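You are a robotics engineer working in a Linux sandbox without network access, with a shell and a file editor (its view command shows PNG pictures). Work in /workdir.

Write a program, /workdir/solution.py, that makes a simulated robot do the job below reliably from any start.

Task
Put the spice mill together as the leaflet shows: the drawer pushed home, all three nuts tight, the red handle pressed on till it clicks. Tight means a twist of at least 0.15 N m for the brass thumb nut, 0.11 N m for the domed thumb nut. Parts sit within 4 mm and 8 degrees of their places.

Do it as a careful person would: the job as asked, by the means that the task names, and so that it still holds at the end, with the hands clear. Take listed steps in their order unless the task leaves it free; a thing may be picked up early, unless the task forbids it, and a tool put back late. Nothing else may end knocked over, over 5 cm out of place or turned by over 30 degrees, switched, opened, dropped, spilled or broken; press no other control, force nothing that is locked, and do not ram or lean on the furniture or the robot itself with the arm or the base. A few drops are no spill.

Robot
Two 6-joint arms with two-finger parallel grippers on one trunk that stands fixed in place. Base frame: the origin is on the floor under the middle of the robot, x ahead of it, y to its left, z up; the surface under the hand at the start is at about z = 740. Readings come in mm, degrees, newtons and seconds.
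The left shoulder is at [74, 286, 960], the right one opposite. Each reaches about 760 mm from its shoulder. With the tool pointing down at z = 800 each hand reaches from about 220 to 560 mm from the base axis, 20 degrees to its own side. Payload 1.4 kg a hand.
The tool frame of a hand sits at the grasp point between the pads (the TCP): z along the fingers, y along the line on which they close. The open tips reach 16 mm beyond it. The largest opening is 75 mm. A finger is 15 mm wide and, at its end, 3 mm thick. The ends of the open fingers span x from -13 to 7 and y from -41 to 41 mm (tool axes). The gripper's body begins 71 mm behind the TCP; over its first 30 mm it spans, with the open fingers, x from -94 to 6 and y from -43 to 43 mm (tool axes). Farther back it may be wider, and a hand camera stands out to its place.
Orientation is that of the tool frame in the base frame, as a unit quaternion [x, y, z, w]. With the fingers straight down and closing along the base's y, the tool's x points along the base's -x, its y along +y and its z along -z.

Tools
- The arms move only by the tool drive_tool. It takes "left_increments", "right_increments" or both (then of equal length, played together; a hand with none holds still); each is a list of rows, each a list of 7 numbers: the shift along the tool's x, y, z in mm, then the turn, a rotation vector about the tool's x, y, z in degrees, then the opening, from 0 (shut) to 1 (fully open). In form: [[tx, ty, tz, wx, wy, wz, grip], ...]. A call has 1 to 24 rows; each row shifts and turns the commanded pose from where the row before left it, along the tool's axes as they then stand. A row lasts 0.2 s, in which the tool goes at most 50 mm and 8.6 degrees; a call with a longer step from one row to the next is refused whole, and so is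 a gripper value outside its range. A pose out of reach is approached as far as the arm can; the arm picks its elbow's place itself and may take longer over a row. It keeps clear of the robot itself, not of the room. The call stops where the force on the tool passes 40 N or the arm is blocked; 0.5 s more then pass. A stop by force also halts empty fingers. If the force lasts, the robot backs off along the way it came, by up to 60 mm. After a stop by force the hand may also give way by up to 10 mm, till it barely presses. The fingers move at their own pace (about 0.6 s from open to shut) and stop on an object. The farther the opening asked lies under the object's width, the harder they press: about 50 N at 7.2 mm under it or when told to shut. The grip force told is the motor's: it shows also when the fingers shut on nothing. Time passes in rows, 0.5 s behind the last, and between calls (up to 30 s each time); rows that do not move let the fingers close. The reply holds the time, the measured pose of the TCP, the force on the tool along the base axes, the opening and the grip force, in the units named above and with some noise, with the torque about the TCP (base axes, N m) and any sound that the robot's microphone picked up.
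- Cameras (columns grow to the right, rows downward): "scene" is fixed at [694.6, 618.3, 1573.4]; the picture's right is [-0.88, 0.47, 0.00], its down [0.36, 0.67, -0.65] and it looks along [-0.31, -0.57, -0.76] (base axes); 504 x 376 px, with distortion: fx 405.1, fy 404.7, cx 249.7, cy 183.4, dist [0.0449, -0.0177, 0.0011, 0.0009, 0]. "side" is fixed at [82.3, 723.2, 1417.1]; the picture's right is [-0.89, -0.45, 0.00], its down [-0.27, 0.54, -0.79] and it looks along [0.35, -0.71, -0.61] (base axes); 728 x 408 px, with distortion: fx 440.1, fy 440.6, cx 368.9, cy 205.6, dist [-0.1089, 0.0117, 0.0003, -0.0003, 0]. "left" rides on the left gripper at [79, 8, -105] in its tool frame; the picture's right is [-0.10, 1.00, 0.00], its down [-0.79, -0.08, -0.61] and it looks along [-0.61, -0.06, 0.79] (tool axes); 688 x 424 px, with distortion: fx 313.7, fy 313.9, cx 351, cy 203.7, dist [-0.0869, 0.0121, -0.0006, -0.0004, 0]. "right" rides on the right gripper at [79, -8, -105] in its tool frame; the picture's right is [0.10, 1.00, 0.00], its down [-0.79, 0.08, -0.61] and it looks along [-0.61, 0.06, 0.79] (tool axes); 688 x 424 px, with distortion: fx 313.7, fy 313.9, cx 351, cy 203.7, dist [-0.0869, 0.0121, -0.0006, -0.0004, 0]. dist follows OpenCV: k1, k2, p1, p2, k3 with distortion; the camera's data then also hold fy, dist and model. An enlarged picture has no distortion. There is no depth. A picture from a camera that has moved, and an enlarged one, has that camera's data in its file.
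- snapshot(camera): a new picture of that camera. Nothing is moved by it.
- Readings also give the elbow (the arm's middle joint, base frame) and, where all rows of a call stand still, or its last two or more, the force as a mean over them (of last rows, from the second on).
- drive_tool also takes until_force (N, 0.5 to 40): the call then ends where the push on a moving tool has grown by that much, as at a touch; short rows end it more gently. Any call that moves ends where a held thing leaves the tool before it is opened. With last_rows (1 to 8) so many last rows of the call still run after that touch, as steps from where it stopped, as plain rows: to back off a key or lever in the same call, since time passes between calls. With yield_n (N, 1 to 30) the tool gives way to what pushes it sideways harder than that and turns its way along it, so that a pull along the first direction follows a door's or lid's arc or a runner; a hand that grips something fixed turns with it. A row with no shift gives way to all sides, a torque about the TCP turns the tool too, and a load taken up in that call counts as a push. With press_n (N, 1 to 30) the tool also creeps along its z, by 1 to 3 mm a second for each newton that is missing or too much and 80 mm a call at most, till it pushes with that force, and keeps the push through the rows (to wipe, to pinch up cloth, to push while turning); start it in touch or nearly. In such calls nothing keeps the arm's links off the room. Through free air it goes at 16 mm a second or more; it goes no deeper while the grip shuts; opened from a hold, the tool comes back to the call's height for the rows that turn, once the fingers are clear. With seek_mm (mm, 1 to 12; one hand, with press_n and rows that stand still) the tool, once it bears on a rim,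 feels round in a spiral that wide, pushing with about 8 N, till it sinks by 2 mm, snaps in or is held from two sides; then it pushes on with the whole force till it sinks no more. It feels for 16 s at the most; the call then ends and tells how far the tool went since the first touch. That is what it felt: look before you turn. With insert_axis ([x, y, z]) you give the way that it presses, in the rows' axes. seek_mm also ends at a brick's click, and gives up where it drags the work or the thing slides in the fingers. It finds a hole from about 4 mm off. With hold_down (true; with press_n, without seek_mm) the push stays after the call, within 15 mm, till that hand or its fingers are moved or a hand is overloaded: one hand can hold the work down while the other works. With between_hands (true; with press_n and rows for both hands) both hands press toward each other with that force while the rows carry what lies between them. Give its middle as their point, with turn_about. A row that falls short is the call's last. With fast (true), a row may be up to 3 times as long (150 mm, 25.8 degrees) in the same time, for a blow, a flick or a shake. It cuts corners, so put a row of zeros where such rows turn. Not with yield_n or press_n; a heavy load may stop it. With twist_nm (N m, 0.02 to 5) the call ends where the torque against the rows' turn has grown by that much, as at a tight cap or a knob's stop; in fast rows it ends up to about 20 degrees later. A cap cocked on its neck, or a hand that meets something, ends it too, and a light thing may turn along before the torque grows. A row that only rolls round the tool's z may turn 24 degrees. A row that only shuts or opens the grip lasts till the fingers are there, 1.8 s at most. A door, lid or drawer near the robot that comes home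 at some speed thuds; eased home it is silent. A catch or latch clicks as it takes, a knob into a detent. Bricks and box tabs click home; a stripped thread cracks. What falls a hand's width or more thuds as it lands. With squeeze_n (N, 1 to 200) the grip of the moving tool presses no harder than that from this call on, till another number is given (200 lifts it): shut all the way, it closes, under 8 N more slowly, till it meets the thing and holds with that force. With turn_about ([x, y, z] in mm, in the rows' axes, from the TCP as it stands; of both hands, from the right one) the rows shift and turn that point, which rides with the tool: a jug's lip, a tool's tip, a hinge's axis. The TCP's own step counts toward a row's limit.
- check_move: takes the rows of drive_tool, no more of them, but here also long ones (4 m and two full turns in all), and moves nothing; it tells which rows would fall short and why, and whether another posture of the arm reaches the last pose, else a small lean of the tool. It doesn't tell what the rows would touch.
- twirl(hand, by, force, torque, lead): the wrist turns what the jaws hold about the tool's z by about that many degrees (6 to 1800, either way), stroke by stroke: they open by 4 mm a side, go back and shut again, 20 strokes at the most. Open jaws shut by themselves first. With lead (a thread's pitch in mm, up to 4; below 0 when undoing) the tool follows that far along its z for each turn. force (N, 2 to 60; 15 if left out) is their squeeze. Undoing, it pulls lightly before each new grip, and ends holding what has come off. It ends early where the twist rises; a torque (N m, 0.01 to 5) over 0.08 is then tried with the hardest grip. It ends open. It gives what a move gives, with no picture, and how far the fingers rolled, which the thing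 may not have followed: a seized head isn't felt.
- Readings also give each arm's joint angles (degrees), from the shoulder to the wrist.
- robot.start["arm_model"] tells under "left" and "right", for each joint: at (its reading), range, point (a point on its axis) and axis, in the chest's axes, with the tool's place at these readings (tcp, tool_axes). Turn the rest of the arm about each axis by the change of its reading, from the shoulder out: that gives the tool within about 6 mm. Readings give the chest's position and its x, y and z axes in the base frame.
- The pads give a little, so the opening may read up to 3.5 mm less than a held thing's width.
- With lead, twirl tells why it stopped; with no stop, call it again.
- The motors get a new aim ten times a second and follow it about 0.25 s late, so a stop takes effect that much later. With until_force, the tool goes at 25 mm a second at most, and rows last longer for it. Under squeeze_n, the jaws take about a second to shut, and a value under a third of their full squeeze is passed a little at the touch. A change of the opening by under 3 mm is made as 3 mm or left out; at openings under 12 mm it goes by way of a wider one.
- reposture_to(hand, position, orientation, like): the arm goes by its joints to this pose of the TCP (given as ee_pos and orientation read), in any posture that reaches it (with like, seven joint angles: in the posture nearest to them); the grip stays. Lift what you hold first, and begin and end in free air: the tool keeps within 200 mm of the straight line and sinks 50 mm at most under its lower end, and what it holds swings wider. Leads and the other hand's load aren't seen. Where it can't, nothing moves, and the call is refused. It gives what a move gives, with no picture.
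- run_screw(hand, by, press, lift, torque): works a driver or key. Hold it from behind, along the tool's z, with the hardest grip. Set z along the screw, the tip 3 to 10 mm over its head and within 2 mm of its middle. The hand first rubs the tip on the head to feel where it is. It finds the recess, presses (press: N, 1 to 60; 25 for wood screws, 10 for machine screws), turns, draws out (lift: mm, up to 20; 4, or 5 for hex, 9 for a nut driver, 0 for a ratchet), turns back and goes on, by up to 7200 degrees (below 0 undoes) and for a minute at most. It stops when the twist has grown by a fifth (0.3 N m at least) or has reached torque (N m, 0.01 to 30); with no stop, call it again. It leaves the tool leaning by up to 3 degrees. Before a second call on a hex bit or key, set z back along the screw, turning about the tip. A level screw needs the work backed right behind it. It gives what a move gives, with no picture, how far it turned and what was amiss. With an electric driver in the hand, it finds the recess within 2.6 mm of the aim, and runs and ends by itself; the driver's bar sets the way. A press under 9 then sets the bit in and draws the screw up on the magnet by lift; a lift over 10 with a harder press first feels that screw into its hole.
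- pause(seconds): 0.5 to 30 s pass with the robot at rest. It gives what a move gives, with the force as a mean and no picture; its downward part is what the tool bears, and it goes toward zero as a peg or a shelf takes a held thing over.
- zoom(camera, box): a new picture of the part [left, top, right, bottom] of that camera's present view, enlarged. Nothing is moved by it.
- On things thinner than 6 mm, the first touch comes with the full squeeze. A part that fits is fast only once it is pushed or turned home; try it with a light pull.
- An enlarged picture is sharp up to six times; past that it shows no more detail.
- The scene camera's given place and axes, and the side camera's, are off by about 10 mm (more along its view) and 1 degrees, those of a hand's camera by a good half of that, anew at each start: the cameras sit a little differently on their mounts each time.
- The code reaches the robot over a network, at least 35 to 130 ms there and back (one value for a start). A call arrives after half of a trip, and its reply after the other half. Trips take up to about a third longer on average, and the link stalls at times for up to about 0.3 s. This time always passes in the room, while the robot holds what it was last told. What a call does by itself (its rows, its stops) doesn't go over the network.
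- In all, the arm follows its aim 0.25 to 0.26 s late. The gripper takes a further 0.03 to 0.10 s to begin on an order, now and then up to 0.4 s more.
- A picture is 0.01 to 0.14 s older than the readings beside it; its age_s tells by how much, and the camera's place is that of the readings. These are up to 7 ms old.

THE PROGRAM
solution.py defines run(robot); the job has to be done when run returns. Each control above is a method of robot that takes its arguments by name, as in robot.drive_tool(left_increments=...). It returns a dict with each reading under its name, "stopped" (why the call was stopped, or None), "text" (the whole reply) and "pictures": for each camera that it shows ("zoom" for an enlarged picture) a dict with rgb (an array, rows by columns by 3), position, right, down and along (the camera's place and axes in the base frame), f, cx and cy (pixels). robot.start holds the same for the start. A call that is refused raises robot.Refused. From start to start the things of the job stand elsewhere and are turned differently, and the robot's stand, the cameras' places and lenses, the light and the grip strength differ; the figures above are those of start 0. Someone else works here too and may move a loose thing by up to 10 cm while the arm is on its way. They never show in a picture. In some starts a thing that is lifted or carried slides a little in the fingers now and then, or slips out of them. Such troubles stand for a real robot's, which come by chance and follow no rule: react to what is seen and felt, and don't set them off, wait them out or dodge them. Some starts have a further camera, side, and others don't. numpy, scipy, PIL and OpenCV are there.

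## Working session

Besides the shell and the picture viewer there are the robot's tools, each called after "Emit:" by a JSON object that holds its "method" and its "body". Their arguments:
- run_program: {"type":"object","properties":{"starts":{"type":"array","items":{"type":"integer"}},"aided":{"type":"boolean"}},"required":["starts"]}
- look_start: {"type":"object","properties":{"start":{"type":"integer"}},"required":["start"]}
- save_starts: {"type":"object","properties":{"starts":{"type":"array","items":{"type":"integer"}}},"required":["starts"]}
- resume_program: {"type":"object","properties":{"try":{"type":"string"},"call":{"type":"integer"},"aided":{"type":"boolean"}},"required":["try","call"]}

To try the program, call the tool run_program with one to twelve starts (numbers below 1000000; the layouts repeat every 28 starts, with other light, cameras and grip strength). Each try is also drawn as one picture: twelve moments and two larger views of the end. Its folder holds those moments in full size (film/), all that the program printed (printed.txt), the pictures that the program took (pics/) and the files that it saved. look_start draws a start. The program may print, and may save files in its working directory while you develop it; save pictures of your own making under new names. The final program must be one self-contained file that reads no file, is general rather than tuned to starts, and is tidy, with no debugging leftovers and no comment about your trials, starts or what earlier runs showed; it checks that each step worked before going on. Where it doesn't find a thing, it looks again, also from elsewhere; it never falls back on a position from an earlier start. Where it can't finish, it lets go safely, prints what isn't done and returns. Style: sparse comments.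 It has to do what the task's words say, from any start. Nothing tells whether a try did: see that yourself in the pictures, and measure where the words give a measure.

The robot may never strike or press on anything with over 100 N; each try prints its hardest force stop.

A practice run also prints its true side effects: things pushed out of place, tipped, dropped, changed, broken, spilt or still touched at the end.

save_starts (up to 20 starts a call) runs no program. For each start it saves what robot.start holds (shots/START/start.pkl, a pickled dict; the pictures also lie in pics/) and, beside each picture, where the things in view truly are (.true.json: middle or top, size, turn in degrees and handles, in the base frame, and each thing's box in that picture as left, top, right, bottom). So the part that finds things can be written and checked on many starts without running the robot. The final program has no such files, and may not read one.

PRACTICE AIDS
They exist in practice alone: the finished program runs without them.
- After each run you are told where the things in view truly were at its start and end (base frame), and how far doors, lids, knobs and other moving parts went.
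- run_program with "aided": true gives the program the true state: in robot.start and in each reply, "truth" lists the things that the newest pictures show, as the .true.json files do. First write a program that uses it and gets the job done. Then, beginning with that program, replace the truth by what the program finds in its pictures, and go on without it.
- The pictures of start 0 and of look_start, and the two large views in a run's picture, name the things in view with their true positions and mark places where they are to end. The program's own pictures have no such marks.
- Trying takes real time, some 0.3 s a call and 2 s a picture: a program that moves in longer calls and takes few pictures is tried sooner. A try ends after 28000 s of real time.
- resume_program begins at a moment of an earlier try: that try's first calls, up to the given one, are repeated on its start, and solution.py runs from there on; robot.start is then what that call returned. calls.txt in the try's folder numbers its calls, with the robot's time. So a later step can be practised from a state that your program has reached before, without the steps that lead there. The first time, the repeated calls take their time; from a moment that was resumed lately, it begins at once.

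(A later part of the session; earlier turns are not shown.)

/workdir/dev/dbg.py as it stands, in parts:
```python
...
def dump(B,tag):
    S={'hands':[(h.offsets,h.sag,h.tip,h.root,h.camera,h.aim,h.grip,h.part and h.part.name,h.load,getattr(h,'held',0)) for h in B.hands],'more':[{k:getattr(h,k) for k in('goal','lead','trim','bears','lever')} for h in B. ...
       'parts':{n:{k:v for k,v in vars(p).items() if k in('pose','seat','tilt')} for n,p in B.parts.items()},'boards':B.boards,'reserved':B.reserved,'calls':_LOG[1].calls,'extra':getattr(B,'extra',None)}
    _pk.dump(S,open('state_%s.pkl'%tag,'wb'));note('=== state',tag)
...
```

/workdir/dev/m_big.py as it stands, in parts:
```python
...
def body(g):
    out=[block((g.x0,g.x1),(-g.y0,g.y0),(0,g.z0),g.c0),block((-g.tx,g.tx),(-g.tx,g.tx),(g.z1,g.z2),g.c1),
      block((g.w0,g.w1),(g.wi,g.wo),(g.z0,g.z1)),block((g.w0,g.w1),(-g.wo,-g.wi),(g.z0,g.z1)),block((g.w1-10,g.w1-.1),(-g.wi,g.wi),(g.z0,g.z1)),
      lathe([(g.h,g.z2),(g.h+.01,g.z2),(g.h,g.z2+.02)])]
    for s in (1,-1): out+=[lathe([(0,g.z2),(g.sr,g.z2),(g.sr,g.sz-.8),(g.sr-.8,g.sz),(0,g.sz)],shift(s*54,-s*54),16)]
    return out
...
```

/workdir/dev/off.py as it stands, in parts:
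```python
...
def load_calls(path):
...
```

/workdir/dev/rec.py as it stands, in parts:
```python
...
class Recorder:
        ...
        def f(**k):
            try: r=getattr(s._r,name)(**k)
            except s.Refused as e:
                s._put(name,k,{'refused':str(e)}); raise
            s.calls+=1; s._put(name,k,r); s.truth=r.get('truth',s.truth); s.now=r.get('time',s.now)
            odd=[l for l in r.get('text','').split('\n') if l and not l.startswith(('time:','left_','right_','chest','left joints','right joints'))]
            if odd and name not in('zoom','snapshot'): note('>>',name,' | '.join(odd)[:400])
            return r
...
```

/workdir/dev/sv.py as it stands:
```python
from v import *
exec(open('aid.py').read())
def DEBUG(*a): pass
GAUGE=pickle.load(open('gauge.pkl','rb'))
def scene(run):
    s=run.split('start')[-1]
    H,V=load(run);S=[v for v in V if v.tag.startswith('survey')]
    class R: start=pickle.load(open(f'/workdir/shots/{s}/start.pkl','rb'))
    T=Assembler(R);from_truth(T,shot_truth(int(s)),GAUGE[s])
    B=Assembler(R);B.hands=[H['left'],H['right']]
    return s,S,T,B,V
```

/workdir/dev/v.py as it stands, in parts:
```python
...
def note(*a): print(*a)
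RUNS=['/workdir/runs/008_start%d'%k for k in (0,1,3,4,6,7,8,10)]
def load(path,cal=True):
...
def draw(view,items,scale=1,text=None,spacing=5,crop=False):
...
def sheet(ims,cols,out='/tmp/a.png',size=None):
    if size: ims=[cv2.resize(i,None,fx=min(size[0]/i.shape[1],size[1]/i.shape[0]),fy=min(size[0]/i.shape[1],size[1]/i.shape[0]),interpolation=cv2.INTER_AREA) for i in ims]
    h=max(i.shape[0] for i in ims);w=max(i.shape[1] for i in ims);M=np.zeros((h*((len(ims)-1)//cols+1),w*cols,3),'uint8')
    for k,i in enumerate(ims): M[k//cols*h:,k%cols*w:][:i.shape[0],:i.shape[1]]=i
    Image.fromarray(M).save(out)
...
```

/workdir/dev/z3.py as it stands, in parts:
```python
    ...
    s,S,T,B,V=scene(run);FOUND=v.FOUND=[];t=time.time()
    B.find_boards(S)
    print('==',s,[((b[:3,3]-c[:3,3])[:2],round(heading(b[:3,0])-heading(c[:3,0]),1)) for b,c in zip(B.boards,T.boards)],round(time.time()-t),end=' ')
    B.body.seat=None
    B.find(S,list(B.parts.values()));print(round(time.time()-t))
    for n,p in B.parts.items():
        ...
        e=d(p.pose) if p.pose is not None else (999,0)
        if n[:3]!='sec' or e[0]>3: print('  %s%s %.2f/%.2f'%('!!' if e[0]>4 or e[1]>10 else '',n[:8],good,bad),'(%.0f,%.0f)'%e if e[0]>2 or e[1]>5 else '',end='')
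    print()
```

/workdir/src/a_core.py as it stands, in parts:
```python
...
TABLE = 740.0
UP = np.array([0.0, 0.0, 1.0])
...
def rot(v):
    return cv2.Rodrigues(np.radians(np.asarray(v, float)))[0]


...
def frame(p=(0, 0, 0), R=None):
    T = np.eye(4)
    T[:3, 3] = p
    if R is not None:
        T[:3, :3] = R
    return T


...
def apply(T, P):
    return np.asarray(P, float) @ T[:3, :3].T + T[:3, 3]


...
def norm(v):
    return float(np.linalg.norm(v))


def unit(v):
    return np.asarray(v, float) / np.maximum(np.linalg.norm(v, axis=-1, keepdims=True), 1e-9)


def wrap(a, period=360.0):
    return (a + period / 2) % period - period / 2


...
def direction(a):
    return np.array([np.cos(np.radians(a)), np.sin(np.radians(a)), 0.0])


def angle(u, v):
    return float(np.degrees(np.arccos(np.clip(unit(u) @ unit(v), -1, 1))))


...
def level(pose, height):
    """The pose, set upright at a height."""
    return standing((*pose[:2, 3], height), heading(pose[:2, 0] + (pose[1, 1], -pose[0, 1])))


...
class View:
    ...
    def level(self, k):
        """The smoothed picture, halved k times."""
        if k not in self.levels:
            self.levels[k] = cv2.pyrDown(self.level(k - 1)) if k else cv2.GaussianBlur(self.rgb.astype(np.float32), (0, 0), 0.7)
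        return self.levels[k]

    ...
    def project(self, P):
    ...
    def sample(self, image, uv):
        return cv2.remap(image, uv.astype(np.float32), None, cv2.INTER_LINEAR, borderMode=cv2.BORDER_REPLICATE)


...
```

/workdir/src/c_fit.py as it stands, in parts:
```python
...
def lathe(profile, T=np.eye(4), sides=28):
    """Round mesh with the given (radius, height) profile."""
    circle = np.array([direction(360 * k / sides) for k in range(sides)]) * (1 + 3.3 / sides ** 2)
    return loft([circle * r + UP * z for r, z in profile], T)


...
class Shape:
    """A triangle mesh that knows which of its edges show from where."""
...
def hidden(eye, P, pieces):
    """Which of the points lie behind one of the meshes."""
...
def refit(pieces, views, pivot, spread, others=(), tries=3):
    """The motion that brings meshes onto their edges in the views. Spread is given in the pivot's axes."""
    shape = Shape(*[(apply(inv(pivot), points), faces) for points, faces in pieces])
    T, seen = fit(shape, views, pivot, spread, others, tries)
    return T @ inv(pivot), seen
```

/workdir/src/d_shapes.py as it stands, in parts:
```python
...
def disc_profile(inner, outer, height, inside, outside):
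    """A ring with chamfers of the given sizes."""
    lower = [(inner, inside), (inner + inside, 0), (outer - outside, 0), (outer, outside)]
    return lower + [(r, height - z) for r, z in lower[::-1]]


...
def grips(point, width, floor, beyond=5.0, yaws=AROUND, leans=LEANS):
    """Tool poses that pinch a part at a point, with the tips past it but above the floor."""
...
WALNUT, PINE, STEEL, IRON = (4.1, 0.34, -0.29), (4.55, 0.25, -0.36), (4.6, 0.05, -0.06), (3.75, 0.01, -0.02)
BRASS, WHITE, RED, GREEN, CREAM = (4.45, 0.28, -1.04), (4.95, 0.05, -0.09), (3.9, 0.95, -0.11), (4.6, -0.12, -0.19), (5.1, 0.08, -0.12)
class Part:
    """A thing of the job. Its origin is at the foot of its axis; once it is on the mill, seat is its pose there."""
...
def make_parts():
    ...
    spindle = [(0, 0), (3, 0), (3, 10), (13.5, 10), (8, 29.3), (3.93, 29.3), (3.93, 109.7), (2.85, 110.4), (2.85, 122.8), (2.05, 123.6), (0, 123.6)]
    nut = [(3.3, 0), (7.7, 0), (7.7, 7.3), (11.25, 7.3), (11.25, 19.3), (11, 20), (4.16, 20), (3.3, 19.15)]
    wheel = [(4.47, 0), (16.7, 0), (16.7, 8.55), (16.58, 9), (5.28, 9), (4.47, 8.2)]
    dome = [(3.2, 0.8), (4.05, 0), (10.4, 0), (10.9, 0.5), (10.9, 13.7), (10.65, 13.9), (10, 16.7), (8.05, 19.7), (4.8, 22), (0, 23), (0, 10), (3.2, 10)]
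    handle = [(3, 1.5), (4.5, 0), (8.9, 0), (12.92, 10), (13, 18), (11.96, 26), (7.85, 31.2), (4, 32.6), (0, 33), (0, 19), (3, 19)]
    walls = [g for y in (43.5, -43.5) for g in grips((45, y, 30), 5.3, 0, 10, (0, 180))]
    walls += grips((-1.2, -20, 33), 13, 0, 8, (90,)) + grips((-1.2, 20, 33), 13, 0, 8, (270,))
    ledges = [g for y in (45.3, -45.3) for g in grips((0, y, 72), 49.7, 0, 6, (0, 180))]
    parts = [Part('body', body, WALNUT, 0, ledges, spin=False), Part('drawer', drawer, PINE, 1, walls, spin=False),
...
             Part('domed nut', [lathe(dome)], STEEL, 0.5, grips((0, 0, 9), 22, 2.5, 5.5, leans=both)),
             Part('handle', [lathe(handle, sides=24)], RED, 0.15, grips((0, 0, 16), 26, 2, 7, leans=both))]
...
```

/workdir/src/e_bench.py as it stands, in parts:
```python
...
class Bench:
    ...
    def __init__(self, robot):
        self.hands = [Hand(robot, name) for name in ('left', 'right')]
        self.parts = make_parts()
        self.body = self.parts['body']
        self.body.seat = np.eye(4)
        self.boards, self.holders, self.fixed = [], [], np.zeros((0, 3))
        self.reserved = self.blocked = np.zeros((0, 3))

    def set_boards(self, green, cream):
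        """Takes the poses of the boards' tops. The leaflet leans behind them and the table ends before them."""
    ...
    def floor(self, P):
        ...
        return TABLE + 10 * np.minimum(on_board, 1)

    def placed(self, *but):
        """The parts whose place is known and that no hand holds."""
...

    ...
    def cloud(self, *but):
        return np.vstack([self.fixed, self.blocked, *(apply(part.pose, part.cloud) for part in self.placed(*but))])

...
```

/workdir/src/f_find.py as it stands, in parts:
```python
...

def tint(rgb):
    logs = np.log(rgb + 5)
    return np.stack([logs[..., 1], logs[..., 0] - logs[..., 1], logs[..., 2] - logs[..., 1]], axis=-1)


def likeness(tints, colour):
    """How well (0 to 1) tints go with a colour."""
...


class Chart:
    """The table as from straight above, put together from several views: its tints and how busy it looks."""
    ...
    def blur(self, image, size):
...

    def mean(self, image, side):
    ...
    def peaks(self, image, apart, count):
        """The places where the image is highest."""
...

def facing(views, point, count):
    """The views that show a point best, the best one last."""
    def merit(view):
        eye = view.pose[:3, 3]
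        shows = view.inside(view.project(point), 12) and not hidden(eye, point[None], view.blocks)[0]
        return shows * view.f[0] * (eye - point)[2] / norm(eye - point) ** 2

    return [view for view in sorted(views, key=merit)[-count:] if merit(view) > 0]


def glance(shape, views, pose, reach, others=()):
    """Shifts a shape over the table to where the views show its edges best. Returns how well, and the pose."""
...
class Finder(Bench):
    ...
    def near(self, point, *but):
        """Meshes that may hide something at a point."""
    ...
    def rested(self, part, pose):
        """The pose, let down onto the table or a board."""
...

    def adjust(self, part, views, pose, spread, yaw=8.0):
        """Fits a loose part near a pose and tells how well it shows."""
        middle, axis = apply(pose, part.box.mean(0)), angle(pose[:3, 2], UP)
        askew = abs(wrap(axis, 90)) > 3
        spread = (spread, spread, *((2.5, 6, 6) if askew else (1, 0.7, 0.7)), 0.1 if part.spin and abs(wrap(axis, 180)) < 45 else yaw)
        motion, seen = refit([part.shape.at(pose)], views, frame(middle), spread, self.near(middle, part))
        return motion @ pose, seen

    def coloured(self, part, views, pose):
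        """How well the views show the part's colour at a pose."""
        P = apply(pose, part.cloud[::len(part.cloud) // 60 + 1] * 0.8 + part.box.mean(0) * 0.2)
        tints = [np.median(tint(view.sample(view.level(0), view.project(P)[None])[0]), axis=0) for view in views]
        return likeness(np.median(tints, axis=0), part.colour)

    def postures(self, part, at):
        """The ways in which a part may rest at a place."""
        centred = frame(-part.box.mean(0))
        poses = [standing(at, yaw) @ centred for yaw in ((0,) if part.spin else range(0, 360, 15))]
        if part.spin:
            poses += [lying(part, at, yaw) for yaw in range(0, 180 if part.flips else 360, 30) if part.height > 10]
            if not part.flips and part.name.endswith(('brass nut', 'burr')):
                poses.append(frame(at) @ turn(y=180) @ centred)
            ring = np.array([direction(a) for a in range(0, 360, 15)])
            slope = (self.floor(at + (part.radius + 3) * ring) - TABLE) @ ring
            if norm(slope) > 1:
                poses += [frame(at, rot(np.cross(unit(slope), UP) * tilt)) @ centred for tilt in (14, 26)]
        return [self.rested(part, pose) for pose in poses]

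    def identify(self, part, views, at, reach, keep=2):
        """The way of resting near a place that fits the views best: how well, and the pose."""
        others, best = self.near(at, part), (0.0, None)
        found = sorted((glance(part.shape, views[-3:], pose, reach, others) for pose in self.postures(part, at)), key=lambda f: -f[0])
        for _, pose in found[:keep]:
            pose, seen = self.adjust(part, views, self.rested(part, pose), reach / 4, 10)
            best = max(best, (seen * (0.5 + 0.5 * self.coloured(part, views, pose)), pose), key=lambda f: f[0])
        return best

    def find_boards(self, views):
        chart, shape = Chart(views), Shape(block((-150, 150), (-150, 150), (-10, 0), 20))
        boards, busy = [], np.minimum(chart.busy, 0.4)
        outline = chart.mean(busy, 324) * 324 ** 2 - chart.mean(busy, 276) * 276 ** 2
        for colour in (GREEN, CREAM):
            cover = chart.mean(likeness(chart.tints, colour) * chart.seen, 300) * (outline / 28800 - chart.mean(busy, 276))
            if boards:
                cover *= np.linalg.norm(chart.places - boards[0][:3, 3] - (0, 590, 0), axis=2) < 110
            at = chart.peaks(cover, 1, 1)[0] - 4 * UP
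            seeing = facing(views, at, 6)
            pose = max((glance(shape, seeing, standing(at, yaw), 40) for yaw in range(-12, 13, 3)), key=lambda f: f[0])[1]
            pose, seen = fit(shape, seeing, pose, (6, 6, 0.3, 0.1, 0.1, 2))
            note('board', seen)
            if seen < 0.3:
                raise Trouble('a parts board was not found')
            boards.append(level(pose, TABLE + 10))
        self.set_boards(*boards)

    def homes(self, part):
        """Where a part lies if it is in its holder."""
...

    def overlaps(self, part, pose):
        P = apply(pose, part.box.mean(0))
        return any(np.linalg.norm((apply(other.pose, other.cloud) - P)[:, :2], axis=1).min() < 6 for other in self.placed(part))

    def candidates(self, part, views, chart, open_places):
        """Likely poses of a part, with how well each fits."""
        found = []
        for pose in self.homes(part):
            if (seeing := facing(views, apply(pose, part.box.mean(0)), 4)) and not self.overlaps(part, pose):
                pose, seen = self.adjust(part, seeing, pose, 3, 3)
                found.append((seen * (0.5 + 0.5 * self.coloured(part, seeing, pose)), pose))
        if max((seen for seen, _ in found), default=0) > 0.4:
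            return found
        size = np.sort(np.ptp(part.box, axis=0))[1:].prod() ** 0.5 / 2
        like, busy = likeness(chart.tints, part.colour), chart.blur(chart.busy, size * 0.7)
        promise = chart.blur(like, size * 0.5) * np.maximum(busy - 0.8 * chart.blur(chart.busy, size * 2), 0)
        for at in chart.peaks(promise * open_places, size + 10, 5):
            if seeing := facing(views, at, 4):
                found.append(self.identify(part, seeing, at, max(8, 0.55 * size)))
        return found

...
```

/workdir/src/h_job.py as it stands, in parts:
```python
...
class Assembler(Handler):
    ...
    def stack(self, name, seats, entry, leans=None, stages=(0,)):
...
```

```bash
cd /workdir; python3 - <<'E'
s=open('src/f_find.py').read()
a=s.index('    def candidates(')
s=s[:a]+'''    def candidates(self, part, views, chart):
        """Likely poses of a part with how well each fits, the best first."""
        for pose in self.homes(part):
            if (seeing := facing(views, apply(pose, part.box.mean(0)), 4)) and not self.overlaps(part, pose):
                pose, seen = self.adjust(part, seeing, pose, 3, 3)
                if seen > 0.38:
                    return [(seen, pose)]
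        x, y = (chart.places - self.centre)[..., :2].transpose(2, 0, 1)
        things = np.vstack([self.fixed[self.fixed[:, 2] > TABLE + 11], *(apply(p.pose, p.cloud) for p in self.placed(part))])
        free = cKDTree(things[:, :2]).query(chart.places[..., :2], distance_upper_bound=8)[0] > 7
        free &= chart.seen & (x > -225) & (x < np.where(abs(y) < 225, 165, 260)) & (abs(y) < 680)
        size = np.sort(np.ptp(part.box, axis=0))[1:].prod() ** 0.5 / 2
        like = likeness(chart.tints, part.colour) * free
        busy = np.maximum(chart.blur(chart.busy, size * 0.8) - 0.7 * chart.blur(chart.busy * free, size * 2.5), 0)
        like = np.maximum(chart.blur(like, size * 0.6) - 0.5 * chart.blur(like, size * 2.5), 0)
        found = []
        for at in chart.peaks(like * (busy + 0.02) * free, size + 8, 7):
            if (seeing := facing(views, at, 4)) and max((seen for seen, _ in found), default=0) < 0.6:
                found.append(self.identify(part, seeing, at, max(8, 0.6 * size)))
        return sorted((f for f in found if f[0] > 0.25 and not self.overlaps(part, f[1])), key=lambda f: -f[0])

    def find(self, views):
        chart = Chart(views)
        for name in ('body', 'spindle', 'crank', 'first washer', 'second washer', 'hopper', 'drawer', 'wheel', 'first brass nut', 'second brass nut', 'handle', 'spacer', 'ring burr', 'domed nut'):
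            part = self.parts[name]
            found = self.candidates(part, views, chart)
            FOUND.extend((name, *f) for f in found)
            if found:
                part.pose = found[0][1]
'''
s=s.replace("for yaw in ((0,) if part.spin else range(0, 360, 15))]","for yaw in ((0,) if part.spin else range(-45, 46 if part is self.body else 315, 15))]")
s=s.replace("(0.5 + 0.5 * self.coloured","(0.3 + 0.7 * self.coloured")
open('src/f_find.py','w').write(s)
s=open('dev/z3.py').read()
s=s.replace("B.find(S,list(B.parts.values()))","B.find(S)").replace("e[0]>4 or e[1]>10","e[0]>4 or e[1]>10 and n not in('hopper','handle')").replace("if e[0]>2 or e[1]>5","if e[0]>2 or e[1]>5 and n not in('hopper','handle')")
s+='''    ims=[]
    for m,sc,pose in [f for f in FOUND if f[0] in('domed nut','ring burr')][:6]:
        p=B.parts[m];w=facing(S,pose[:3,3],1)[0];ims.append(draw(w,[(p.shape,pose)],3,'%s %.2f'%(m[:4],sc),9,True))
    pickle.dump(ims,open('/tmp/ims%s.pkl'%s,'wb'))
'''
open('dev/z3.py','w').write(s)
E
cd dev;export OMP_NUM_THREADS=1; (python3 z3.py 0 1 2 3 > /tmp/o1 2>&1 & python3 z3.py 4 5 6 7 > /tmp/o2 2>&1; wait); cat /tmp/o1 /tmp/o2 | sed 's/\[(array.*\]//'; python3 -c "
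from v import *
sheet([i for s in (0,1,3,4,6,7,8,10) for i in pickle.load(open('/tmp/ims%d.pkl'%s,'rb'))],8,size=(140,140))"
```

```text
== 0  3 12
  body 0.69/0.00   drawer 0.69/0.27   !!ring bur 0.69/0.00 (1,18)  spindle 0.59/0.00   hopper 0.65/0.00   spacer 0.78/0.50   wheel 0.83/0.00   crank 0.72/0.00   !!domed nu 0.61/0.00 (1,88)  handle 0.84/0.00   first wa 0.64/0.00   first br 0.70/0.00 
== 1  3 14
  body 0.71/0.00   drawer 0.72/0.00   ring bur 0.72/0.00   spindle 0.67/0.00   hopper 0.65/0.00   spacer 0.80/0.00   wheel 0.82/0.00   crank 0.81/0.00   domed nu 0.61/0.36   handle 0.83/0.00   first wa 0.77/0.00   first br 0.72/0.00 
== 3  3 16
  body 0.74/0.00   drawer 0.63/0.26   !!ring bur 0.00/0.29 (696,0)  spindle 0.65/0.00   hopper 0.66/0.00   spacer 0.80/0.00   wheel 0.80/0.00   crank 0.72/0.00   domed nu 0.42/0.33   handle 0.79/0.00 (2,90)  first wa 0.77/0.00   first br 0.82/0.00 
== 4  3 15
  body 0.70/0.00   drawer 0.69/0.00   !!ring bur 0.00/0.32 (647,90)  spindle 0.66/0.00   hopper 0.73/0.00   spacer 0.73/0.00   !!wheel 0.75/0.00 (1,19)  crank 0.73/0.00   !!domed nu 0.38/0.45 (392,0)  handle 0.83/0.00   first wa 0.78/0.00   first br 0.83/0.00 
== 6  3 18
  body 0.75/0.00   drawer 0.69/0.00   ring bur 0.72/0.00   spindle 0.61/0.00   hopper 0.68/0.00   spacer 0.82/0.00   wheel 0.72/0.00 (1,6)  crank 0.73/0.00   domed nu 0.55/0.42   handle 0.79/0.00   first wa 0.74/0.00   first br 0.85/0.00 
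== 7  3 20
  body 0.65/0.00   drawer 0.60/0.35   ring bur 0.68/0.00   spindle 0.64/0.00 (2,0)  hopper 0.66/0.00   spacer 0.77/0.00   wheel 0.81/0.00   crank 0.75/0.00   domed nu 0.37/0.31   handle 0.74/0.00   first wa 0.76/0.00   first br 0.81/0.00 
== 8  3 16
  body 0.67/0.00   drawer 0.64/0.00   ring bur 0.64/0.00   spindle 0.69/0.00   hopper 0.47/0.00   spacer 0.75/0.00   wheel 0.83/0.00   crank 0.72/0.00   domed nu 0.39/0.37   handle 0.70/0.00   first wa 0.71/0.00   first br 0.80/0.00 
== 10  3 12
  body 0.68/0.00   drawer 0.64/0.00   ring bur 0.62/0.00   spindle 0.65/0.00   hopper 0.67/0.00   !!spacer 0.71/0.00 (1,90)  wheel 0.82/0.00   crank 0.69/0.00   !!domed nu 0.38/0.45 (588,0)  !!handle 0.00/0.00 (999,0)  first wa 0.69/0.00   first br 0.75/0.00 
```

View /tmp/a.png

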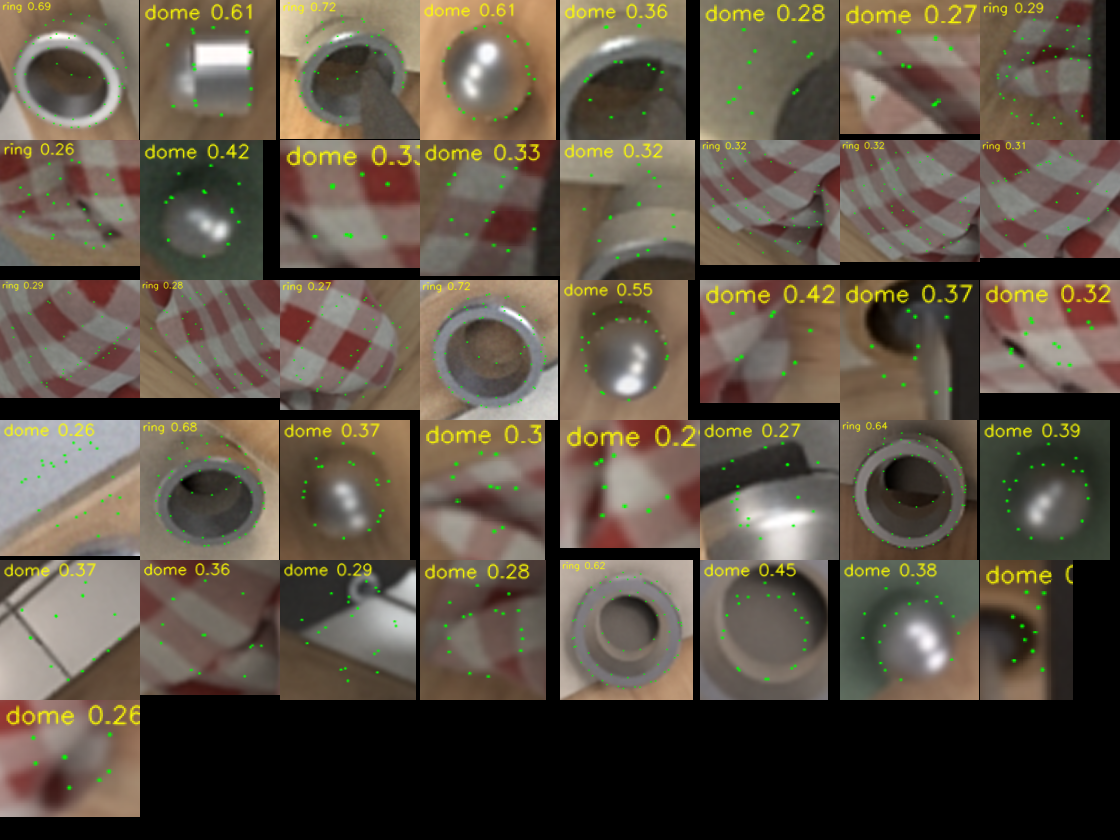

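```bash
cd /workdir/dev; cat prep.py dry.py; export OMP_NUM_THREADS=1; python3 - <<'E'
from v import *
C=load_calls('/workdir/runs/027_start1')
for n,a,r in C:
    if 'snap' in r.get('text',''): print([k for k in r if not k.startswith(('left','right'))],r.get('heard'),r['text'][-60:])
E
```

```text
from v import *
A=[]
for r in RUNS:
    H,V=load(r)
    for v in V:
        if v.tag.startswith('close'):
            name=' '.join(v.tag.split()[1:-2]);t=[t for t in v.truth if t['name']==name]
            if not t: continue
            t=min(t,key=lambda t:norm(v.project(t['centre'])-v.size/2))
            v.hand=v.hand.name;v.name=name;v.t=t;del v.truth;A.append(v)
for n in set(v.name for v in A): pickle.dump([v.__dict__ for v in A if v.name==n],open('/tmp/close_%s.pkl'%n.split()[-1 if 'thumb' not in n else 0],'wb'))
# dry run on an ideal robot without pictures: checks planning only
from v import *
import v as _v
src=source()+open('rec.py').read()+open('aid.py').read()+open('dbg.py').read()
exec(src)
def note(*a):
    if VERB or a[0] in('route','tight way','place'): print(' ',*[np.round(x,1) if isinstance(x,(np.ndarray,float,np.floating)) else x for x in a])
VERB=False
def DEBUG(*a): pass
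def dump(*a): pass
class Ideal:
    class Refused(Exception): pass
    def __init__(s,st):
        s.start=st;s.r=dict(st,stopped=None,text='');s.T={n:frame(st[n+'_ee_pos'],quaternion_matrix(st[n+'_orientation'])) for n in('left','right')};s.t=0;s.pics=0
    def drive_tool(s,**k):
        from scipy.spatial.transform import Rotation
        s.r=dict(s.r)
        for n in s.T:
            rows=k.get(n+'_increments')
            if not rows: continue
            s.t+=.2*len(rows)+.6
            for r in rows:
                assert norm(r[:3])<=50 and (norm(r[3:6])<=8.6 or norm(r[:5])<1e-6 and abs(r[5])<=24)
                s.T[n]=s.T[n]@twist(r[:6])
            s.r[n+'_ee_pos']=s.T[n][:3,3];s.r[n+'_orientation']=Rotation.from_matrix(s.T[n][:3,:3]).as_quat()
            s.r[n+'_grip_width']=rows[-1][6]*75 if rows[-1][6] else s.want
        return s.r
_pick=Handler.pick
def pick(self,part,option,*a):
    R.want=option.grip.width-1;return _pick(self,part,option,*a)
Handler.pick=pick
def look(self,*a): R.pics+=1
Hand.look=look
for n in('inspect','sight_mill','sight_load','verify'): setattr(Assembler,n,lambda *a,**k:1)
Handler.line_up=lambda self,hand,seat,like,offset,first=False:self.aim_at(hand,seat,like,offset)
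exec(open(sys.argv[1]+'.py').read().replace('robot=_LOG[1]=Recorder(robot)','pass').replace('aided(robot,B)','from_truth(B,shot_truth(S))').replace('note(traceback','print(traceback'))
for S in map(int,sys.argv[2:]):
    R=Ideal(pickle.load(open(f'/workdir/shots/{S}/start.pkl','rb')));t=time.time();print('start',S);run(R);print('  robot time %.0f, pictures %d, cpu %.0f'%(R.t,R.pics,time.time()-t))
['stopped', 'text', 'time', 'chest position', 'chest axes', 'heard', 'truth', 'pictures'] snap 2], [0.0, 1.0, -0.0001], [-0.0002, 0.0001, 1.0]]
heard: snap
```

```bash
cd /workdir; python3 - <<'E'
s=open('src/f_find.py').read()
a=s.index('    def adjust(');b=s.index('    def coloured(')
s=s[:a]+'''    def tipped(self, part, pose):
        """The pose of a part that has tipped over a board's edge, in a list that is empty if there is no edge."""
        middle, ring = apply(pose, part.box.mean(0)), np.array([direction(a) for a in range(0, 360, 10)])
        slope = (self.floor(middle + (np.ptp(part.box, axis=0).max() / 2 + 3) * ring) - TABLE) @ ring
        for tilt in range(3, 36 if norm(slope) > 1 else 0, 2):
            T = self.rested(part, frame(middle, rot(np.cross(unit(slope), UP) * tilt)) @ frame(-middle) @ pose)
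            if apply(T, part.shape.points)[:, 2].min() < TABLE + 0.7:
                return [T] if tilt > 3 else []
        return []

    def adjust(self, part, views, pose, spread, yaw=8.0):
        """Fits a loose part near a pose. Returns how well it shows, and the pose."""
        middle, upright = apply(pose, part.box.mean(0)), abs(pose[2, 2]) > 0.7
        askew = abs(wrap(angle(pose[:3, 2], UP), 90)) > 3 or part.name == 'spindle' and not upright
        spread = (spread, spread, *((2.5, 6, 6) if askew else (1, 0.7, 0.7)), 0.1 if part.spin and upright else yaw)
        motion, seen = refit([part.shape.at(pose)], views, frame(middle), spread, self.near(middle, part))
        return seen * (0.4 + 0.6 * self.coloured(part, views, motion @ pose)), motion @ pose

'''+s[b:]
a=s.index("            ring = np.array([direction(a) for a in range(0, 360, 15)])");b=s.index('    def find_boards(')
s=s[:a]+'''        return [self.rested(part, pose) for pose in poses]

    def identify(self, part, views, at, reach):
        """The way of resting near a place that fits the views best: how well, and the pose."""
        others = self.near(at, part)
        found = sorted((glance(part.shape, views[-3:], pose, reach, others) for pose in self.postures(part, at)), key=score)
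        poses = [self.rested(part, pose) for _, pose in found[-3:]]
        poses += self.tipped(part, poses[-1]) + self.tipped(part, self.postures(part, at)[0]) * part.spin
        return max((self.adjust(part, views, pose, max(reach / 4, 3), 10) for pose in poses), key=score)

'''+s[b:]
s=s.replace("key=lambda f: f[0])[1]","key=score)[1]").replace("def facing(","def score(found):\n    return found[0]\n\n\ndef facing(")
s=s.replace("def find_boards(self, views):\n        chart, shape = Chart(views), Shape(","def find_boards(self, views, chart):\n        shape = Shape(")
a=s.index('    def overlaps(')
s=s[:a]+'''    def open_table(self, chart, *but):
        """Mask of the places on the table where nothing is known to be."""
        x, y = (chart.places - self.centre)[..., :2].transpose(2, 0, 1)
        things = self.cloud(*but)
        free = cKDTree(things[things[:, 2] > TABLE + 11, :2]).query(chart.places[..., :2], distance_upper_bound=8)[0] > 7
        return free & chart.seen & (x > -225) & (x < np.where(abs(y) < 225, 165, 300)) & (abs(y) < 720)

    def find_clutter(self, chart):
        """Takes wide, busy patches that are no parts for things to keep clear of."""
        busy = (chart.busy > 0.12) & self.open_table(chart)
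        wide = chart.mean(chart.mean(busy, 80) > 0.75, 70) > 0
        self.fixed = np.vstack([self.fixed, chart.places[::2, ::2][(wide & (chart.mean(busy, 25) > 0.7))[::2, ::2]] + 6 * UP])

    def overlaps(self, part, pose):
        middle = apply(pose, part.box.mean(0))
        return any(norm((other.middle - middle)[:2]) < np.ptp(other.box, axis=0).min() / 2 + 6 for other in self.placed(part))

    def candidates(self, part, views, chart):
        """Likely poses of a part with how well each fits, the best first."""
        found = [self.adjust(part, seeing, pose, 3, 3) for pose in self.homes(part)
                 if (seeing := facing(views, apply(pose, part.box.mean(0)), 4)) and not self.overlaps(part, pose)]
        if max(found, key=score, default=(0,))[0] < 0.4:
            size, free = np.sort(np.ptp(part.box, axis=0))[1:].prod() ** 0.5 / 2, self.open_table(chart, part)
            like = likeness(chart.tints, part.colour) * free
            like = np.maximum(chart.blur(like, size * 0.6) - 0.5 * chart.blur(like, size * 2.5), 0.03)
            busy = np.maximum(chart.blur(chart.busy * free, size * 0.8) - 0.7 * chart.blur(chart.busy * free, size * 2.5), 0.02)
            for at in chart.peaks(like * busy * free, size + 8, 8):
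                if (seeing := facing(views, at, 4)) and max(found, key=score, default=(0,))[0] < SURE:
                    found += [f for f in [self.identify(part, seeing, at, max(8, 0.6 * size))] if not self.overlaps(part, f[1])]
        return sorted((f for f in found if f[0] > 0.22), key=score, reverse=True)

    def find_all(self, views):
        """Finds the boards and the parts, the plainest first. Returns the parts that are in doubt."""
        chart, doubtful = Chart(views), []
        self.find_boards(views, chart)
        for part in self.parts.values():
            if part.name == 'wheel':
                self.find_clutter(chart)
            found = self.candidates(part, views, chart)
            FOUND.extend((part.name, *f) for f in found)
            seen, part.pose = found[0] if found else (0, None)
            note('found', part.name, seen, part.pose is not None and part.middle)
            if seen < 0.5:
                doubtful.append(part)
        return doubtful
'''
s=s.replace("def tint(","SURE = 0.6\n\n\ndef tint(")
open('src/f_find.py','w').write(s)
s=open('src/d_shapes.py').read()
a=s.index("    parts = [Part('body'")
s=s[:a]+'''    washer = [lathe(disc_profile(3.55, 10.5, 3, 0.6, 0.5))]
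    parts = [Part('body', body, WALNUT, 0, ledges, spin=False),
             Part('spindle', [lathe(spindle, sides=16)], STEEL, 1.05, grips((0, 0, 98), 7.9, 0, 12, leans=both)),
             Part('crank', crank, IRON, 0.8, grips((0, 0, 12), 22, 6, 6), spin=False),
             *(Part(which + ' washer', washer, STEEL, 0.07, grips((0, 0, 2), 21, -2.5, 3), flips=True) for which in ('first', 'second')),
             Part('hopper', hopper, IRON, 3, grips((0, 0, 46), 20.2, 39.5, 7), spin=False),
             Part('drawer', drawer, PINE, 1, walls, spin=False),
             Part('wheel', [lathe(wheel, sides=36)], BRASS, 0.6, grips((0, 0, 6), 33.6, 1.8, 4.2, leans=both), flips=True),
             *(Part(which + ' brass nut', [lathe(nut)], BRASS, 0.5, grips((0, 0, 14), 22.8, 6, 6, leans=both)) for which in ('first', 'second')),
             Part('handle', [lathe(handle, sides=24)], RED, 0.15, grips((0, 0, 16), 26, 2, 7, leans=both)),
             Part('spacer', [lathe(disc_profile(4.42, 8.02, 12, 0.82, 0.5))], WHITE, 0.02, grips((0, 0, 7.5), 16, 2, 4, leans=both), flips=True),
             Part('ring burr', [lathe(ring, sides=36)], STEEL, 1.5, grips((0, 0, 23.5), 49, 17.5, 6, leans=both)),
             Part('domed nut', [lathe(dome)], STEEL, 0.5, grips((0, 0, 9), 22, 2.5, 5.5, leans=both))]
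    parts[0].cloud = parts[0].cloud[np.hypot(*parts[0].cloud.T[:2]) > 20.4]
    return {part.name: part for part in parts}
'''
open('src/d_shapes.py','w').write(s)
s=open('dev/z3.py').read()
s=s.replace("B.find_boards(S)\n","B.find_all(S)\n").replace("B.find(S);","").replace("    B.body.seat=None\n","")
a=s.index("    ims=[]")
s=s[:a]+'''    c=Chart(S);rgb=np.exp(np.stack([c.tints[...,0]+c.tints[...,1],c.tints[...,0],c.tints[...,0]+c.tints[...,2]],-1))-5
    rgb=np.uint8(np.clip(rgb*(0.5+0.5*B.open_table(c))[...,None],0,255))[::-1,::-1]
    pickle.dump([rgb],open('/tmp/ims%s.pkl'%s,'wb'))
'''
open('dev/z3.py','w').write(s)
E
cd dev;export OMP_NUM_THREADS=1; (python3 z3.py 0 1 2 3 > /tmp/o1 2>&1 & python3 z3.py 4 5 6 7 > /tmp/o2 2>&1; wait); cat /tmp/o1 /tmp/o2 | sed 's/\[(array.*\]//'; python3 -c "
from v import *
sheet([i for s in (0,1,3,4,6,7,8,10) for i in pickle.load(open('/tmp/ims%d.pkl'%s,'rb'))],2)"
```

```text
== 0  20 20
  body 0.68/0.00   spindle 0.39/0.33   crank 0.71/0.00   first wa 0.64/0.00   hopper 0.65/0.00   drawer 0.69/0.00   wheel 0.83/0.00   first br 0.71/0.00   handle 0.84/0.00   spacer 0.79/0.50   !!ring bur 0.48/0.40 (6,0)  !!domed nu 0.62/0.00 (1,88)
== 1  19 19
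  body 0.69/0.00   !!spindle 0.30/0.36 (827,92)  crank 0.74/0.00   first wa 0.75/0.00   hopper 0.65/0.00   drawer 0.72/0.00   wheel 0.82/0.00   first br 0.72/0.00   handle 0.84/0.00   spacer 0.81/0.00   !!ring bur 0.00/0.32 (288,90)  domed nu 0.62/0.32 
== 3  22 22
  body 0.74/0.00   !!spindle 0.37/0.38 (836,89)  crank 0.71/0.00   first wa 0.76/0.00   hopper 0.66/0.00   drawer 0.63/0.00   wheel 0.80/0.00   first br 0.82/0.00   handle 0.79/0.00   spacer 0.80/0.00   !!ring bur 0.00/0.00 (999,0)  !!domed nu 0.42/0.31 (7,90)
== 4  17 17
  body 0.70/0.00   spindle 0.40/0.00   crank 0.61/0.00   first wa 0.67/0.00   hopper 0.73/0.00   drawer 0.70/0.00   !!wheel 0.78/0.00 (1,18)  first br 0.83/0.00   handle 0.83/0.00   spacer 0.75/0.00   !!ring bur 0.00/0.00 (999,0)  domed nu 0.39/0.37 
== 6  26 26
  body 0.74/0.00   spindle 0.58/0.00   crank 0.71/0.00   first wa 0.56/0.00   hopper 0.58/0.25   drawer 0.69/0.00   wheel 0.76/0.00   first br 0.85/0.00   handle 0.79/0.00   spacer 0.82/0.00   !!ring bur 0.00/0.00 (999,0)  domed nu 0.55/0.26 
== 7  27 27
  body 0.65/0.00   !!spindle 0.30/0.35 (391,92)  crank 0.74/0.00   first wa 0.79/0.00   hopper 0.66/0.00   drawer 0.60/0.33   wheel 0.81/0.00   first br 0.81/0.00   handle 0.74/0.00   spacer 0.77/0.00   ring bur 0.68/0.00   domed nu 0.39/0.25 
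== 8  26 26
  body 0.67/0.00   spindle 0.31/0.31   crank 0.72/0.00   first wa 0.73/0.00   hopper 0.52/0.00   drawer 0.64/0.00   wheel 0.83/0.00   first br 0.80/0.00   handle 0.71/0.00   spacer 0.75/0.00   ring bur 0.65/0.00   domed nu 0.39/0.35 
== 10  17 17
  body 0.66/0.00   spindle 0.50/0.00   crank 0.61/0.00   first wa 0.64/0.00   hopper 0.68/0.00   drawer 0.64/0.00   wheel 0.82/0.00   first br 0.75/0.00   !!handle 0.00/0.00 (999,0)  !!spacer 0.72/0.00 (1,90)  ring bur 0.63/0.00   !!domed nu 0.37/0.39 (438,90)
```

View /tmp/a.png

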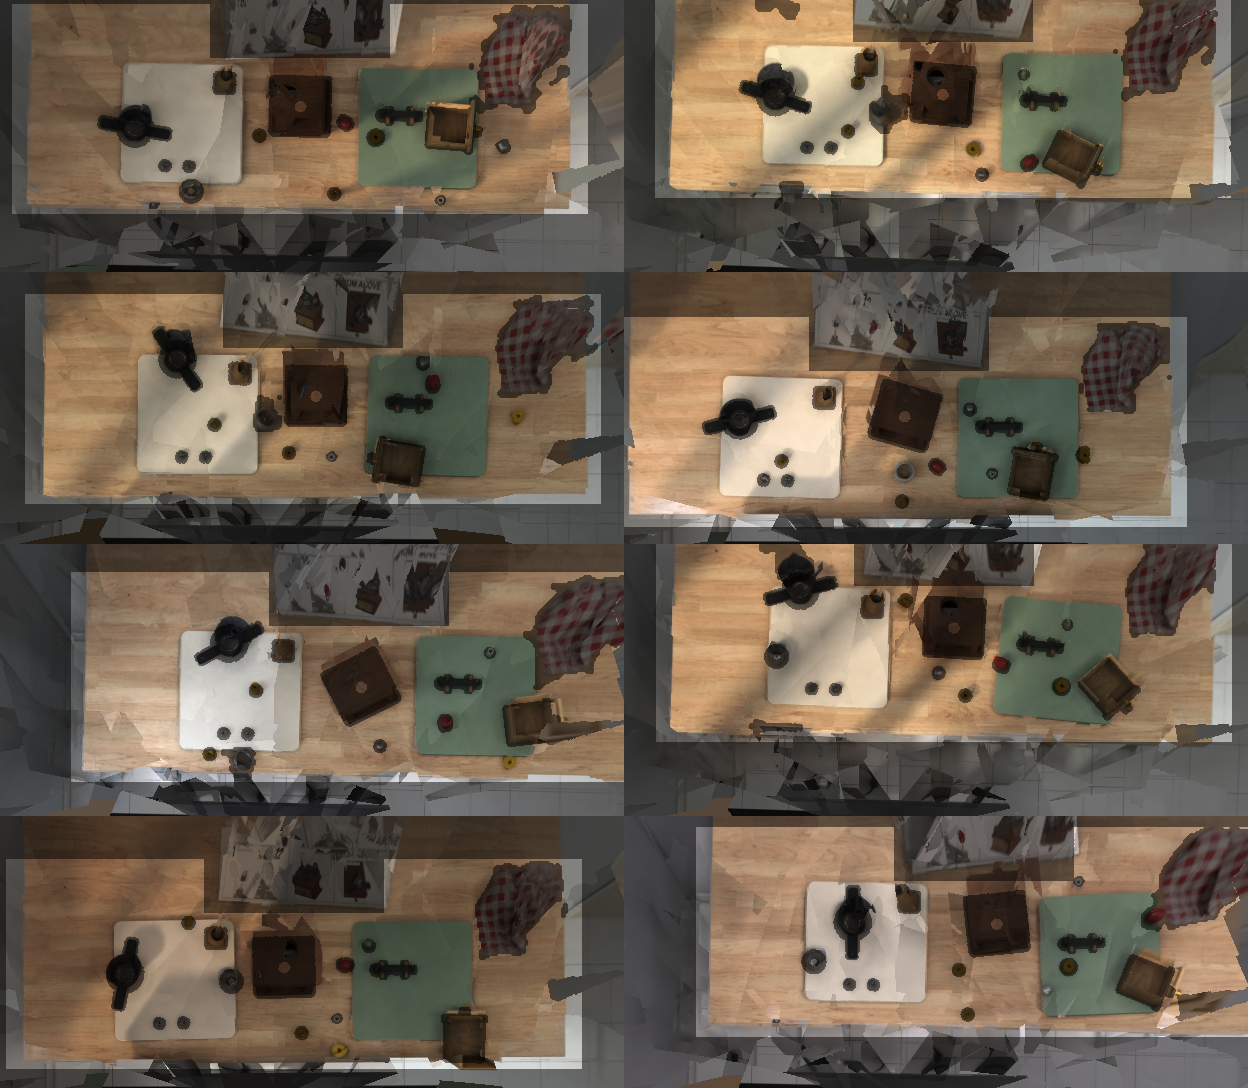

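```bash
cd /workdir; python3 - <<'E'
s=open('src/f_find.py').read()
a=s.index('    def open_table(');b=s.index('    def overlaps(')
s=s[:a]+'''    def open_table(self, chart, *but):
        """Mask of the places on the table where no part or holder is known to be."""
        x, y = (chart.places - self.centre)[..., :2].transpose(2, 0, 1)
        things = np.vstack([self.fixed, *(apply(part.pose, part.cloud) for part in self.placed(*but))])
        free = cKDTree(things[things[:, 2] > TABLE + 11, :2]).query(chart.places[..., :2], distance_upper_bound=8)[0] > 7
        return free & chart.seen & (x > -225) & (x < np.where(abs(y) < 225, 165, 300)) & (abs(y) < 720)

    def cluttered(self, chart, free):
        """Mask of the wide, busy patches that are no parts."""
        busy = (chart.busy > 0.12) & free
        return (chart.mean(chart.mean(busy, 120) > 0.7, 130) > 0) & (chart.mean(busy, 25) > 0.6)

'''+s[b:]
s=s.replace("""            if part.name == 'wheel':
                self.find_clutter(chart)
""","").replace("""                doubtful.append(part)
""","""                doubtful.append(part)
        clutter = chart.places[::2, ::2][self.cluttered(chart, self.open_table(chart))[::2, ::2]] + 6 * UP
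        self.clutter = clutter[[all(norm((P - part.middle)[:2]) > part.radius + 25 for part in self.placed()) for P in clutter]]
""")
s=s.replace("""chart.blur(like, size * 2.5), 0.03)""","""chart.blur(like, size * 2.5), 0) + 0.1 * (part.colour == STEEL)""").replace("""size * 2.5), 0.02)
            for at in chart.peaks(like * busy * free, size + 8, 8):""","""size * 2.5), 0) + 0.05
            for at in chart.peaks(like * busy * free * (1 - 0.75 * self.cluttered(chart, free)), size + 8, 8):""")
s=s.replace('''    def coloured(self, part, views, pose):''','''    def coloured(self, part, views, pose, others):''').replace('''        tints = [np.median(tint(view.sample(view.level(0), view.project(P)[None])[0]), axis=0) for view in views]
        return likeness(np.median(tints, axis=0), part.colour)''','''        tints = [view.sample(view.level(0), view.project(P)[None])[0, ~hidden(view.pose[:3, 3], P, view.blocks + others)] for view in views]
        return likeness(np.median(tint(np.vstack(tints)), axis=0), part.colour) if sum(map(len, tints)) else 0.0''')
s=s.replace('''        motion, seen = refit([part.shape.at(pose)], views, frame(middle), spread, self.near(middle, part))
        return seen * (0.4 + 0.6 * self.coloured(part, views, motion @ pose)), motion @ pose''','''        others = self.near(middle, part)
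        motion, seen = refit([part.shape.at(pose)], views, frame(middle), spread, others)
        return seen * (0.5 + 0.5 * self.coloured(part, views, motion @ pose, others)), motion @ pose''')
open('src/f_find.py','w').write(s)
s=open('src/e_bench.py').read()
s=s.replace("self.reserved = self.blocked = np.zeros((0, 3))","self.reserved = self.blocked = self.clutter = np.zeros((0, 3))").replace("np.vstack([self.fixed, self.blocked,","np.vstack([self.fixed, self.clutter, self.blocked,")
open('src/e_bench.py','w').write(s)
E
cd dev;export OMP_NUM_THREADS=1; (python3 z3.py 0 1 2 3 > /tmp/o1 2>&1 & python3 z3.py 4 5 6 7 > /tmp/o2 2>&1; wait); cat /tmp/o1 /tmp/o2 | sed 's/\[(array.*\]//'
```

```text
== 0  17 17
  body 0.67/0.00   spindle 0.44/0.00   crank 0.72/0.00   first wa 0.64/0.00   hopper 0.65/0.00   drawer 0.70/0.00   wheel 0.83/0.00   first br 0.67/0.00   handle 0.85/0.00   spacer 0.79/0.51   !!ring bur 0.48/0.32 (6,0)  !!domed nu 0.62/0.00 (1,88)
== 1  16 16
  body 0.69/0.00   spindle 0.37/0.31   crank 0.77/0.00   first wa 0.76/0.00   hopper 0.67/0.00   drawer 0.72/0.00   wheel 0.82/0.00   first br 0.72/0.00   handle 0.84/0.00   spacer 0.81/0.00   ring bur 0.73/0.00   domed nu 0.63/0.26 
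== 3  17 17
  body 0.74/0.00   spindle 0.42/0.00   crank 0.71/0.00   first wa 0.76/0.00   hopper 0.69/0.00   drawer 0.64/0.00   wheel 0.80/0.00   first br 0.83/0.00   handle 0.79/0.00   spacer 0.80/0.00   !!ring bur 0.59/0.39 (1,19)  !!domed nu 0.43/0.36 (7,90)
== 4  16 16
  body 0.70/0.00   spindle 0.46/0.00   crank 0.64/0.00   first wa 0.78/0.00   hopper 0.73/0.00   drawer 0.71/0.00   !!wheel 0.79/0.00 (1,18)  first br 0.83/0.00   handle 0.83/0.00   spacer 0.76/0.00   !!ring bur 0.00/0.00 (999,0)  domed nu 0.41/0.37 
== 6  19 19
  body 0.74/0.00   spindle 0.56/0.00   crank 0.72/0.00   first wa 0.59/0.00   hopper 0.62/0.00   drawer 0.69/0.00   wheel 0.81/0.00   first br 0.86/0.00   handle 0.81/0.00   spacer 0.83/0.00   ring bur 0.72/0.00   domed nu 0.55/0.30 
== 7  22 22
  body 0.65/0.00   spindle 0.37/0.30 (2,0)  crank 0.74/0.00   first wa 0.79/0.00   hopper 0.70/0.00   drawer 0.61/0.00   wheel 0.81/0.00   first br 0.82/0.00   handle 0.75/0.00   spacer 0.77/0.00   ring bur 0.70/0.00   domed nu 0.39/0.39 
== 8  24 24
  body 0.67/0.00   spindle 0.38/0.31   crank 0.72/0.00   first wa 0.73/0.00   hopper 0.55/0.00   drawer 0.64/0.00   wheel 0.84/0.00   first br 0.78/0.00   handle 0.72/0.00   spacer 0.76/0.00   ring bur 0.65/0.00   domed nu 0.39/0.27 
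== 10  14 14
  body 0.67/0.00   spindle 0.54/0.00   crank 0.62/0.00   first wa 0.66/0.00   hopper 0.68/0.00   drawer 0.64/0.00   wheel 0.82/0.00   first br 0.75/0.00   !!handle 0.00/0.22 (31,50)  !!spacer 0.70/0.00 (1,90)  ring bur 0.64/0.00   domed nu 0.37/0.33 
```

```bash
cd /workdir/dev; export OMP_NUM_THREADS=1; cat > z5.py <<'E'
from sv import *
import v;v.note=lambda *a:None;v.FOUND=[]
ims=[]
for k,n in ((3,'ring burr'),(7,'handle'),(1,'spindle'),(0,'ring burr'),(2,'domed nut')):
    s,S,T,B,V=scene(RUNS[k]);B.set_boards(*T.boards)
    for m,q in T.parts.items(): B.parts[m].pose=q.pose
    p=B.parts[n];W=facing(S,p.middle,4)
    P=apply(p.pose,p.cloud*.8+p.box.mean(0)*.2)
    print(s,n,p.middle,[np.median(tint(w.sample(w.level(0),w.project(P)[None])[0]),0) for w in W])
    sc,pose=B.identify(p,W,p.middle,12);print('  ident',sc,apply(pose,p.box.mean(0))-p.middle,angle(pose[:3,2],UP),B.coloured(p,W,pose,B.near(p.middle,p)))
    ims+=[draw(w,[(p.shape,pose)],3,'',9,True) for w in W]
    c=Chart(S);old=c.peaks;c.peaks=lambda *a:(lambda r:(print('  peaks',[round(norm((x-p.middle)[:2])) for x in r]),r)[1])(old(*a))
    print('  ',[(round(sc,2),round(norm(apply(pose,p.box.mean(0))-p.middle))) for sc,pose in B.candidates(p,S,c)])
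sheet(ims,8,size=(150,150))
E
python3 z5.py
```

```text
4 ring burr [296.93 -21.8  754.  ] [array([ 4.23,  0.04, -0.03], dtype=float32), array([ 4.09,  0.04, -0.06], dtype=float32), array([ 4.1 ,  0.18, -0.19], dtype=float32), array([ 3.97,  0.13, -0.17], dtype=float32)]
  ident 0.5158985026171385 [ 0.04 -0.14 -0.09] 0.21348732845442345 0.382536238547365
  peaks [757, 745, 771, 704, 733, 700, 724, 701]
   []
10 handle [ 540.25 -637.72  763.  ] [array([ 4.14,  0.74, -0.05], dtype=float32), array([ 4.06,  0.78, -0.07], dtype=float32), array([ 4.12,  0.88, -0.06], dtype=float32), array([ 4.1 ,  0.87, -0.07], dtype=float32)]
  ident 0.0 [-2.4   2.4   0.07] 90.0 0.9209161012491855
  peaks [7, 241, 30, 280, 174, 150, 124, 263]
   [(np.float64(0.22), 31)]
1 spindle [638.03  73.   813.8 ] [array([ 4.64,  0.21, -0.27], dtype=float32), array([ 4.53,  0.21, -0.26], dtype=float32), array([ 4.64,  0.14, -0.23], dtype=float32), array([ 4.56,  0.17, -0.27], dtype=float32)]
  ident 0.3645205778132216 [-0.59 -0.22 -1.37] 0.39379540951301684 0.13568977652662118
  peaks [369, 880, 390, 183, 232, 509, 580, 521]
   [(np.float64(0.37), 1), (np.float64(0.31), 887), (np.float64(0.3), 506), (np.float64(0.27), 572), (np.float64(0.27), 380), (np.float64(0.25), 515), (np.float64(0.22), 371)]
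0 ring burr [323.9  201.03 759.  ] [array([ 4.45,  0.07, -0.07], dtype=float32), array([ 4.32,  0.12, -0.11], dtype=float32), array([ 4.26,  0.17, -0.21], dtype=float32), array([ 4.69,  0.06, -0.07], dtype=float32)]
  ident 0.6802162907846503 [-0.9  -0.11 -0.05] 16.66848771848828 0.9263253516726803
  peaks [18, 994, 1025, 1011, 271, 235, 417, 15]
   [(np.float64(0.48), 6), (np.float64(0.44), 5), (np.float64(0.32), 1010), (np.float64(0.24), 992), (np.float64(0.23), 1007)]
3 domed nut [ 562.88 -379.59  761.5 ] [array([ 4.57, -0.02, -0.05], dtype=float32), array([ 4.43, -0.02, -0.05], dtype=float32), array([ 4.48, -0.03, -0.04], dtype=float32), array([ 4.47, -0.02, -0.04], dtype=float32)]
  ident 0.43371535405153167 [-0.14 -0.03  0.11] 0.022931750658374217 0.8766352956405815
  peaks [10, 338, 1003, 997, 435, 356, 528, 347]
   [(np.float64(0.43), 7), (np.float64(0.36), 436), (np.float64(0.29), 363), (np.float64(0.28), 342), (np.float64(0.25), 1004), (np.float64(0.23), 1004), (np.float64(0.23), 521)]
```

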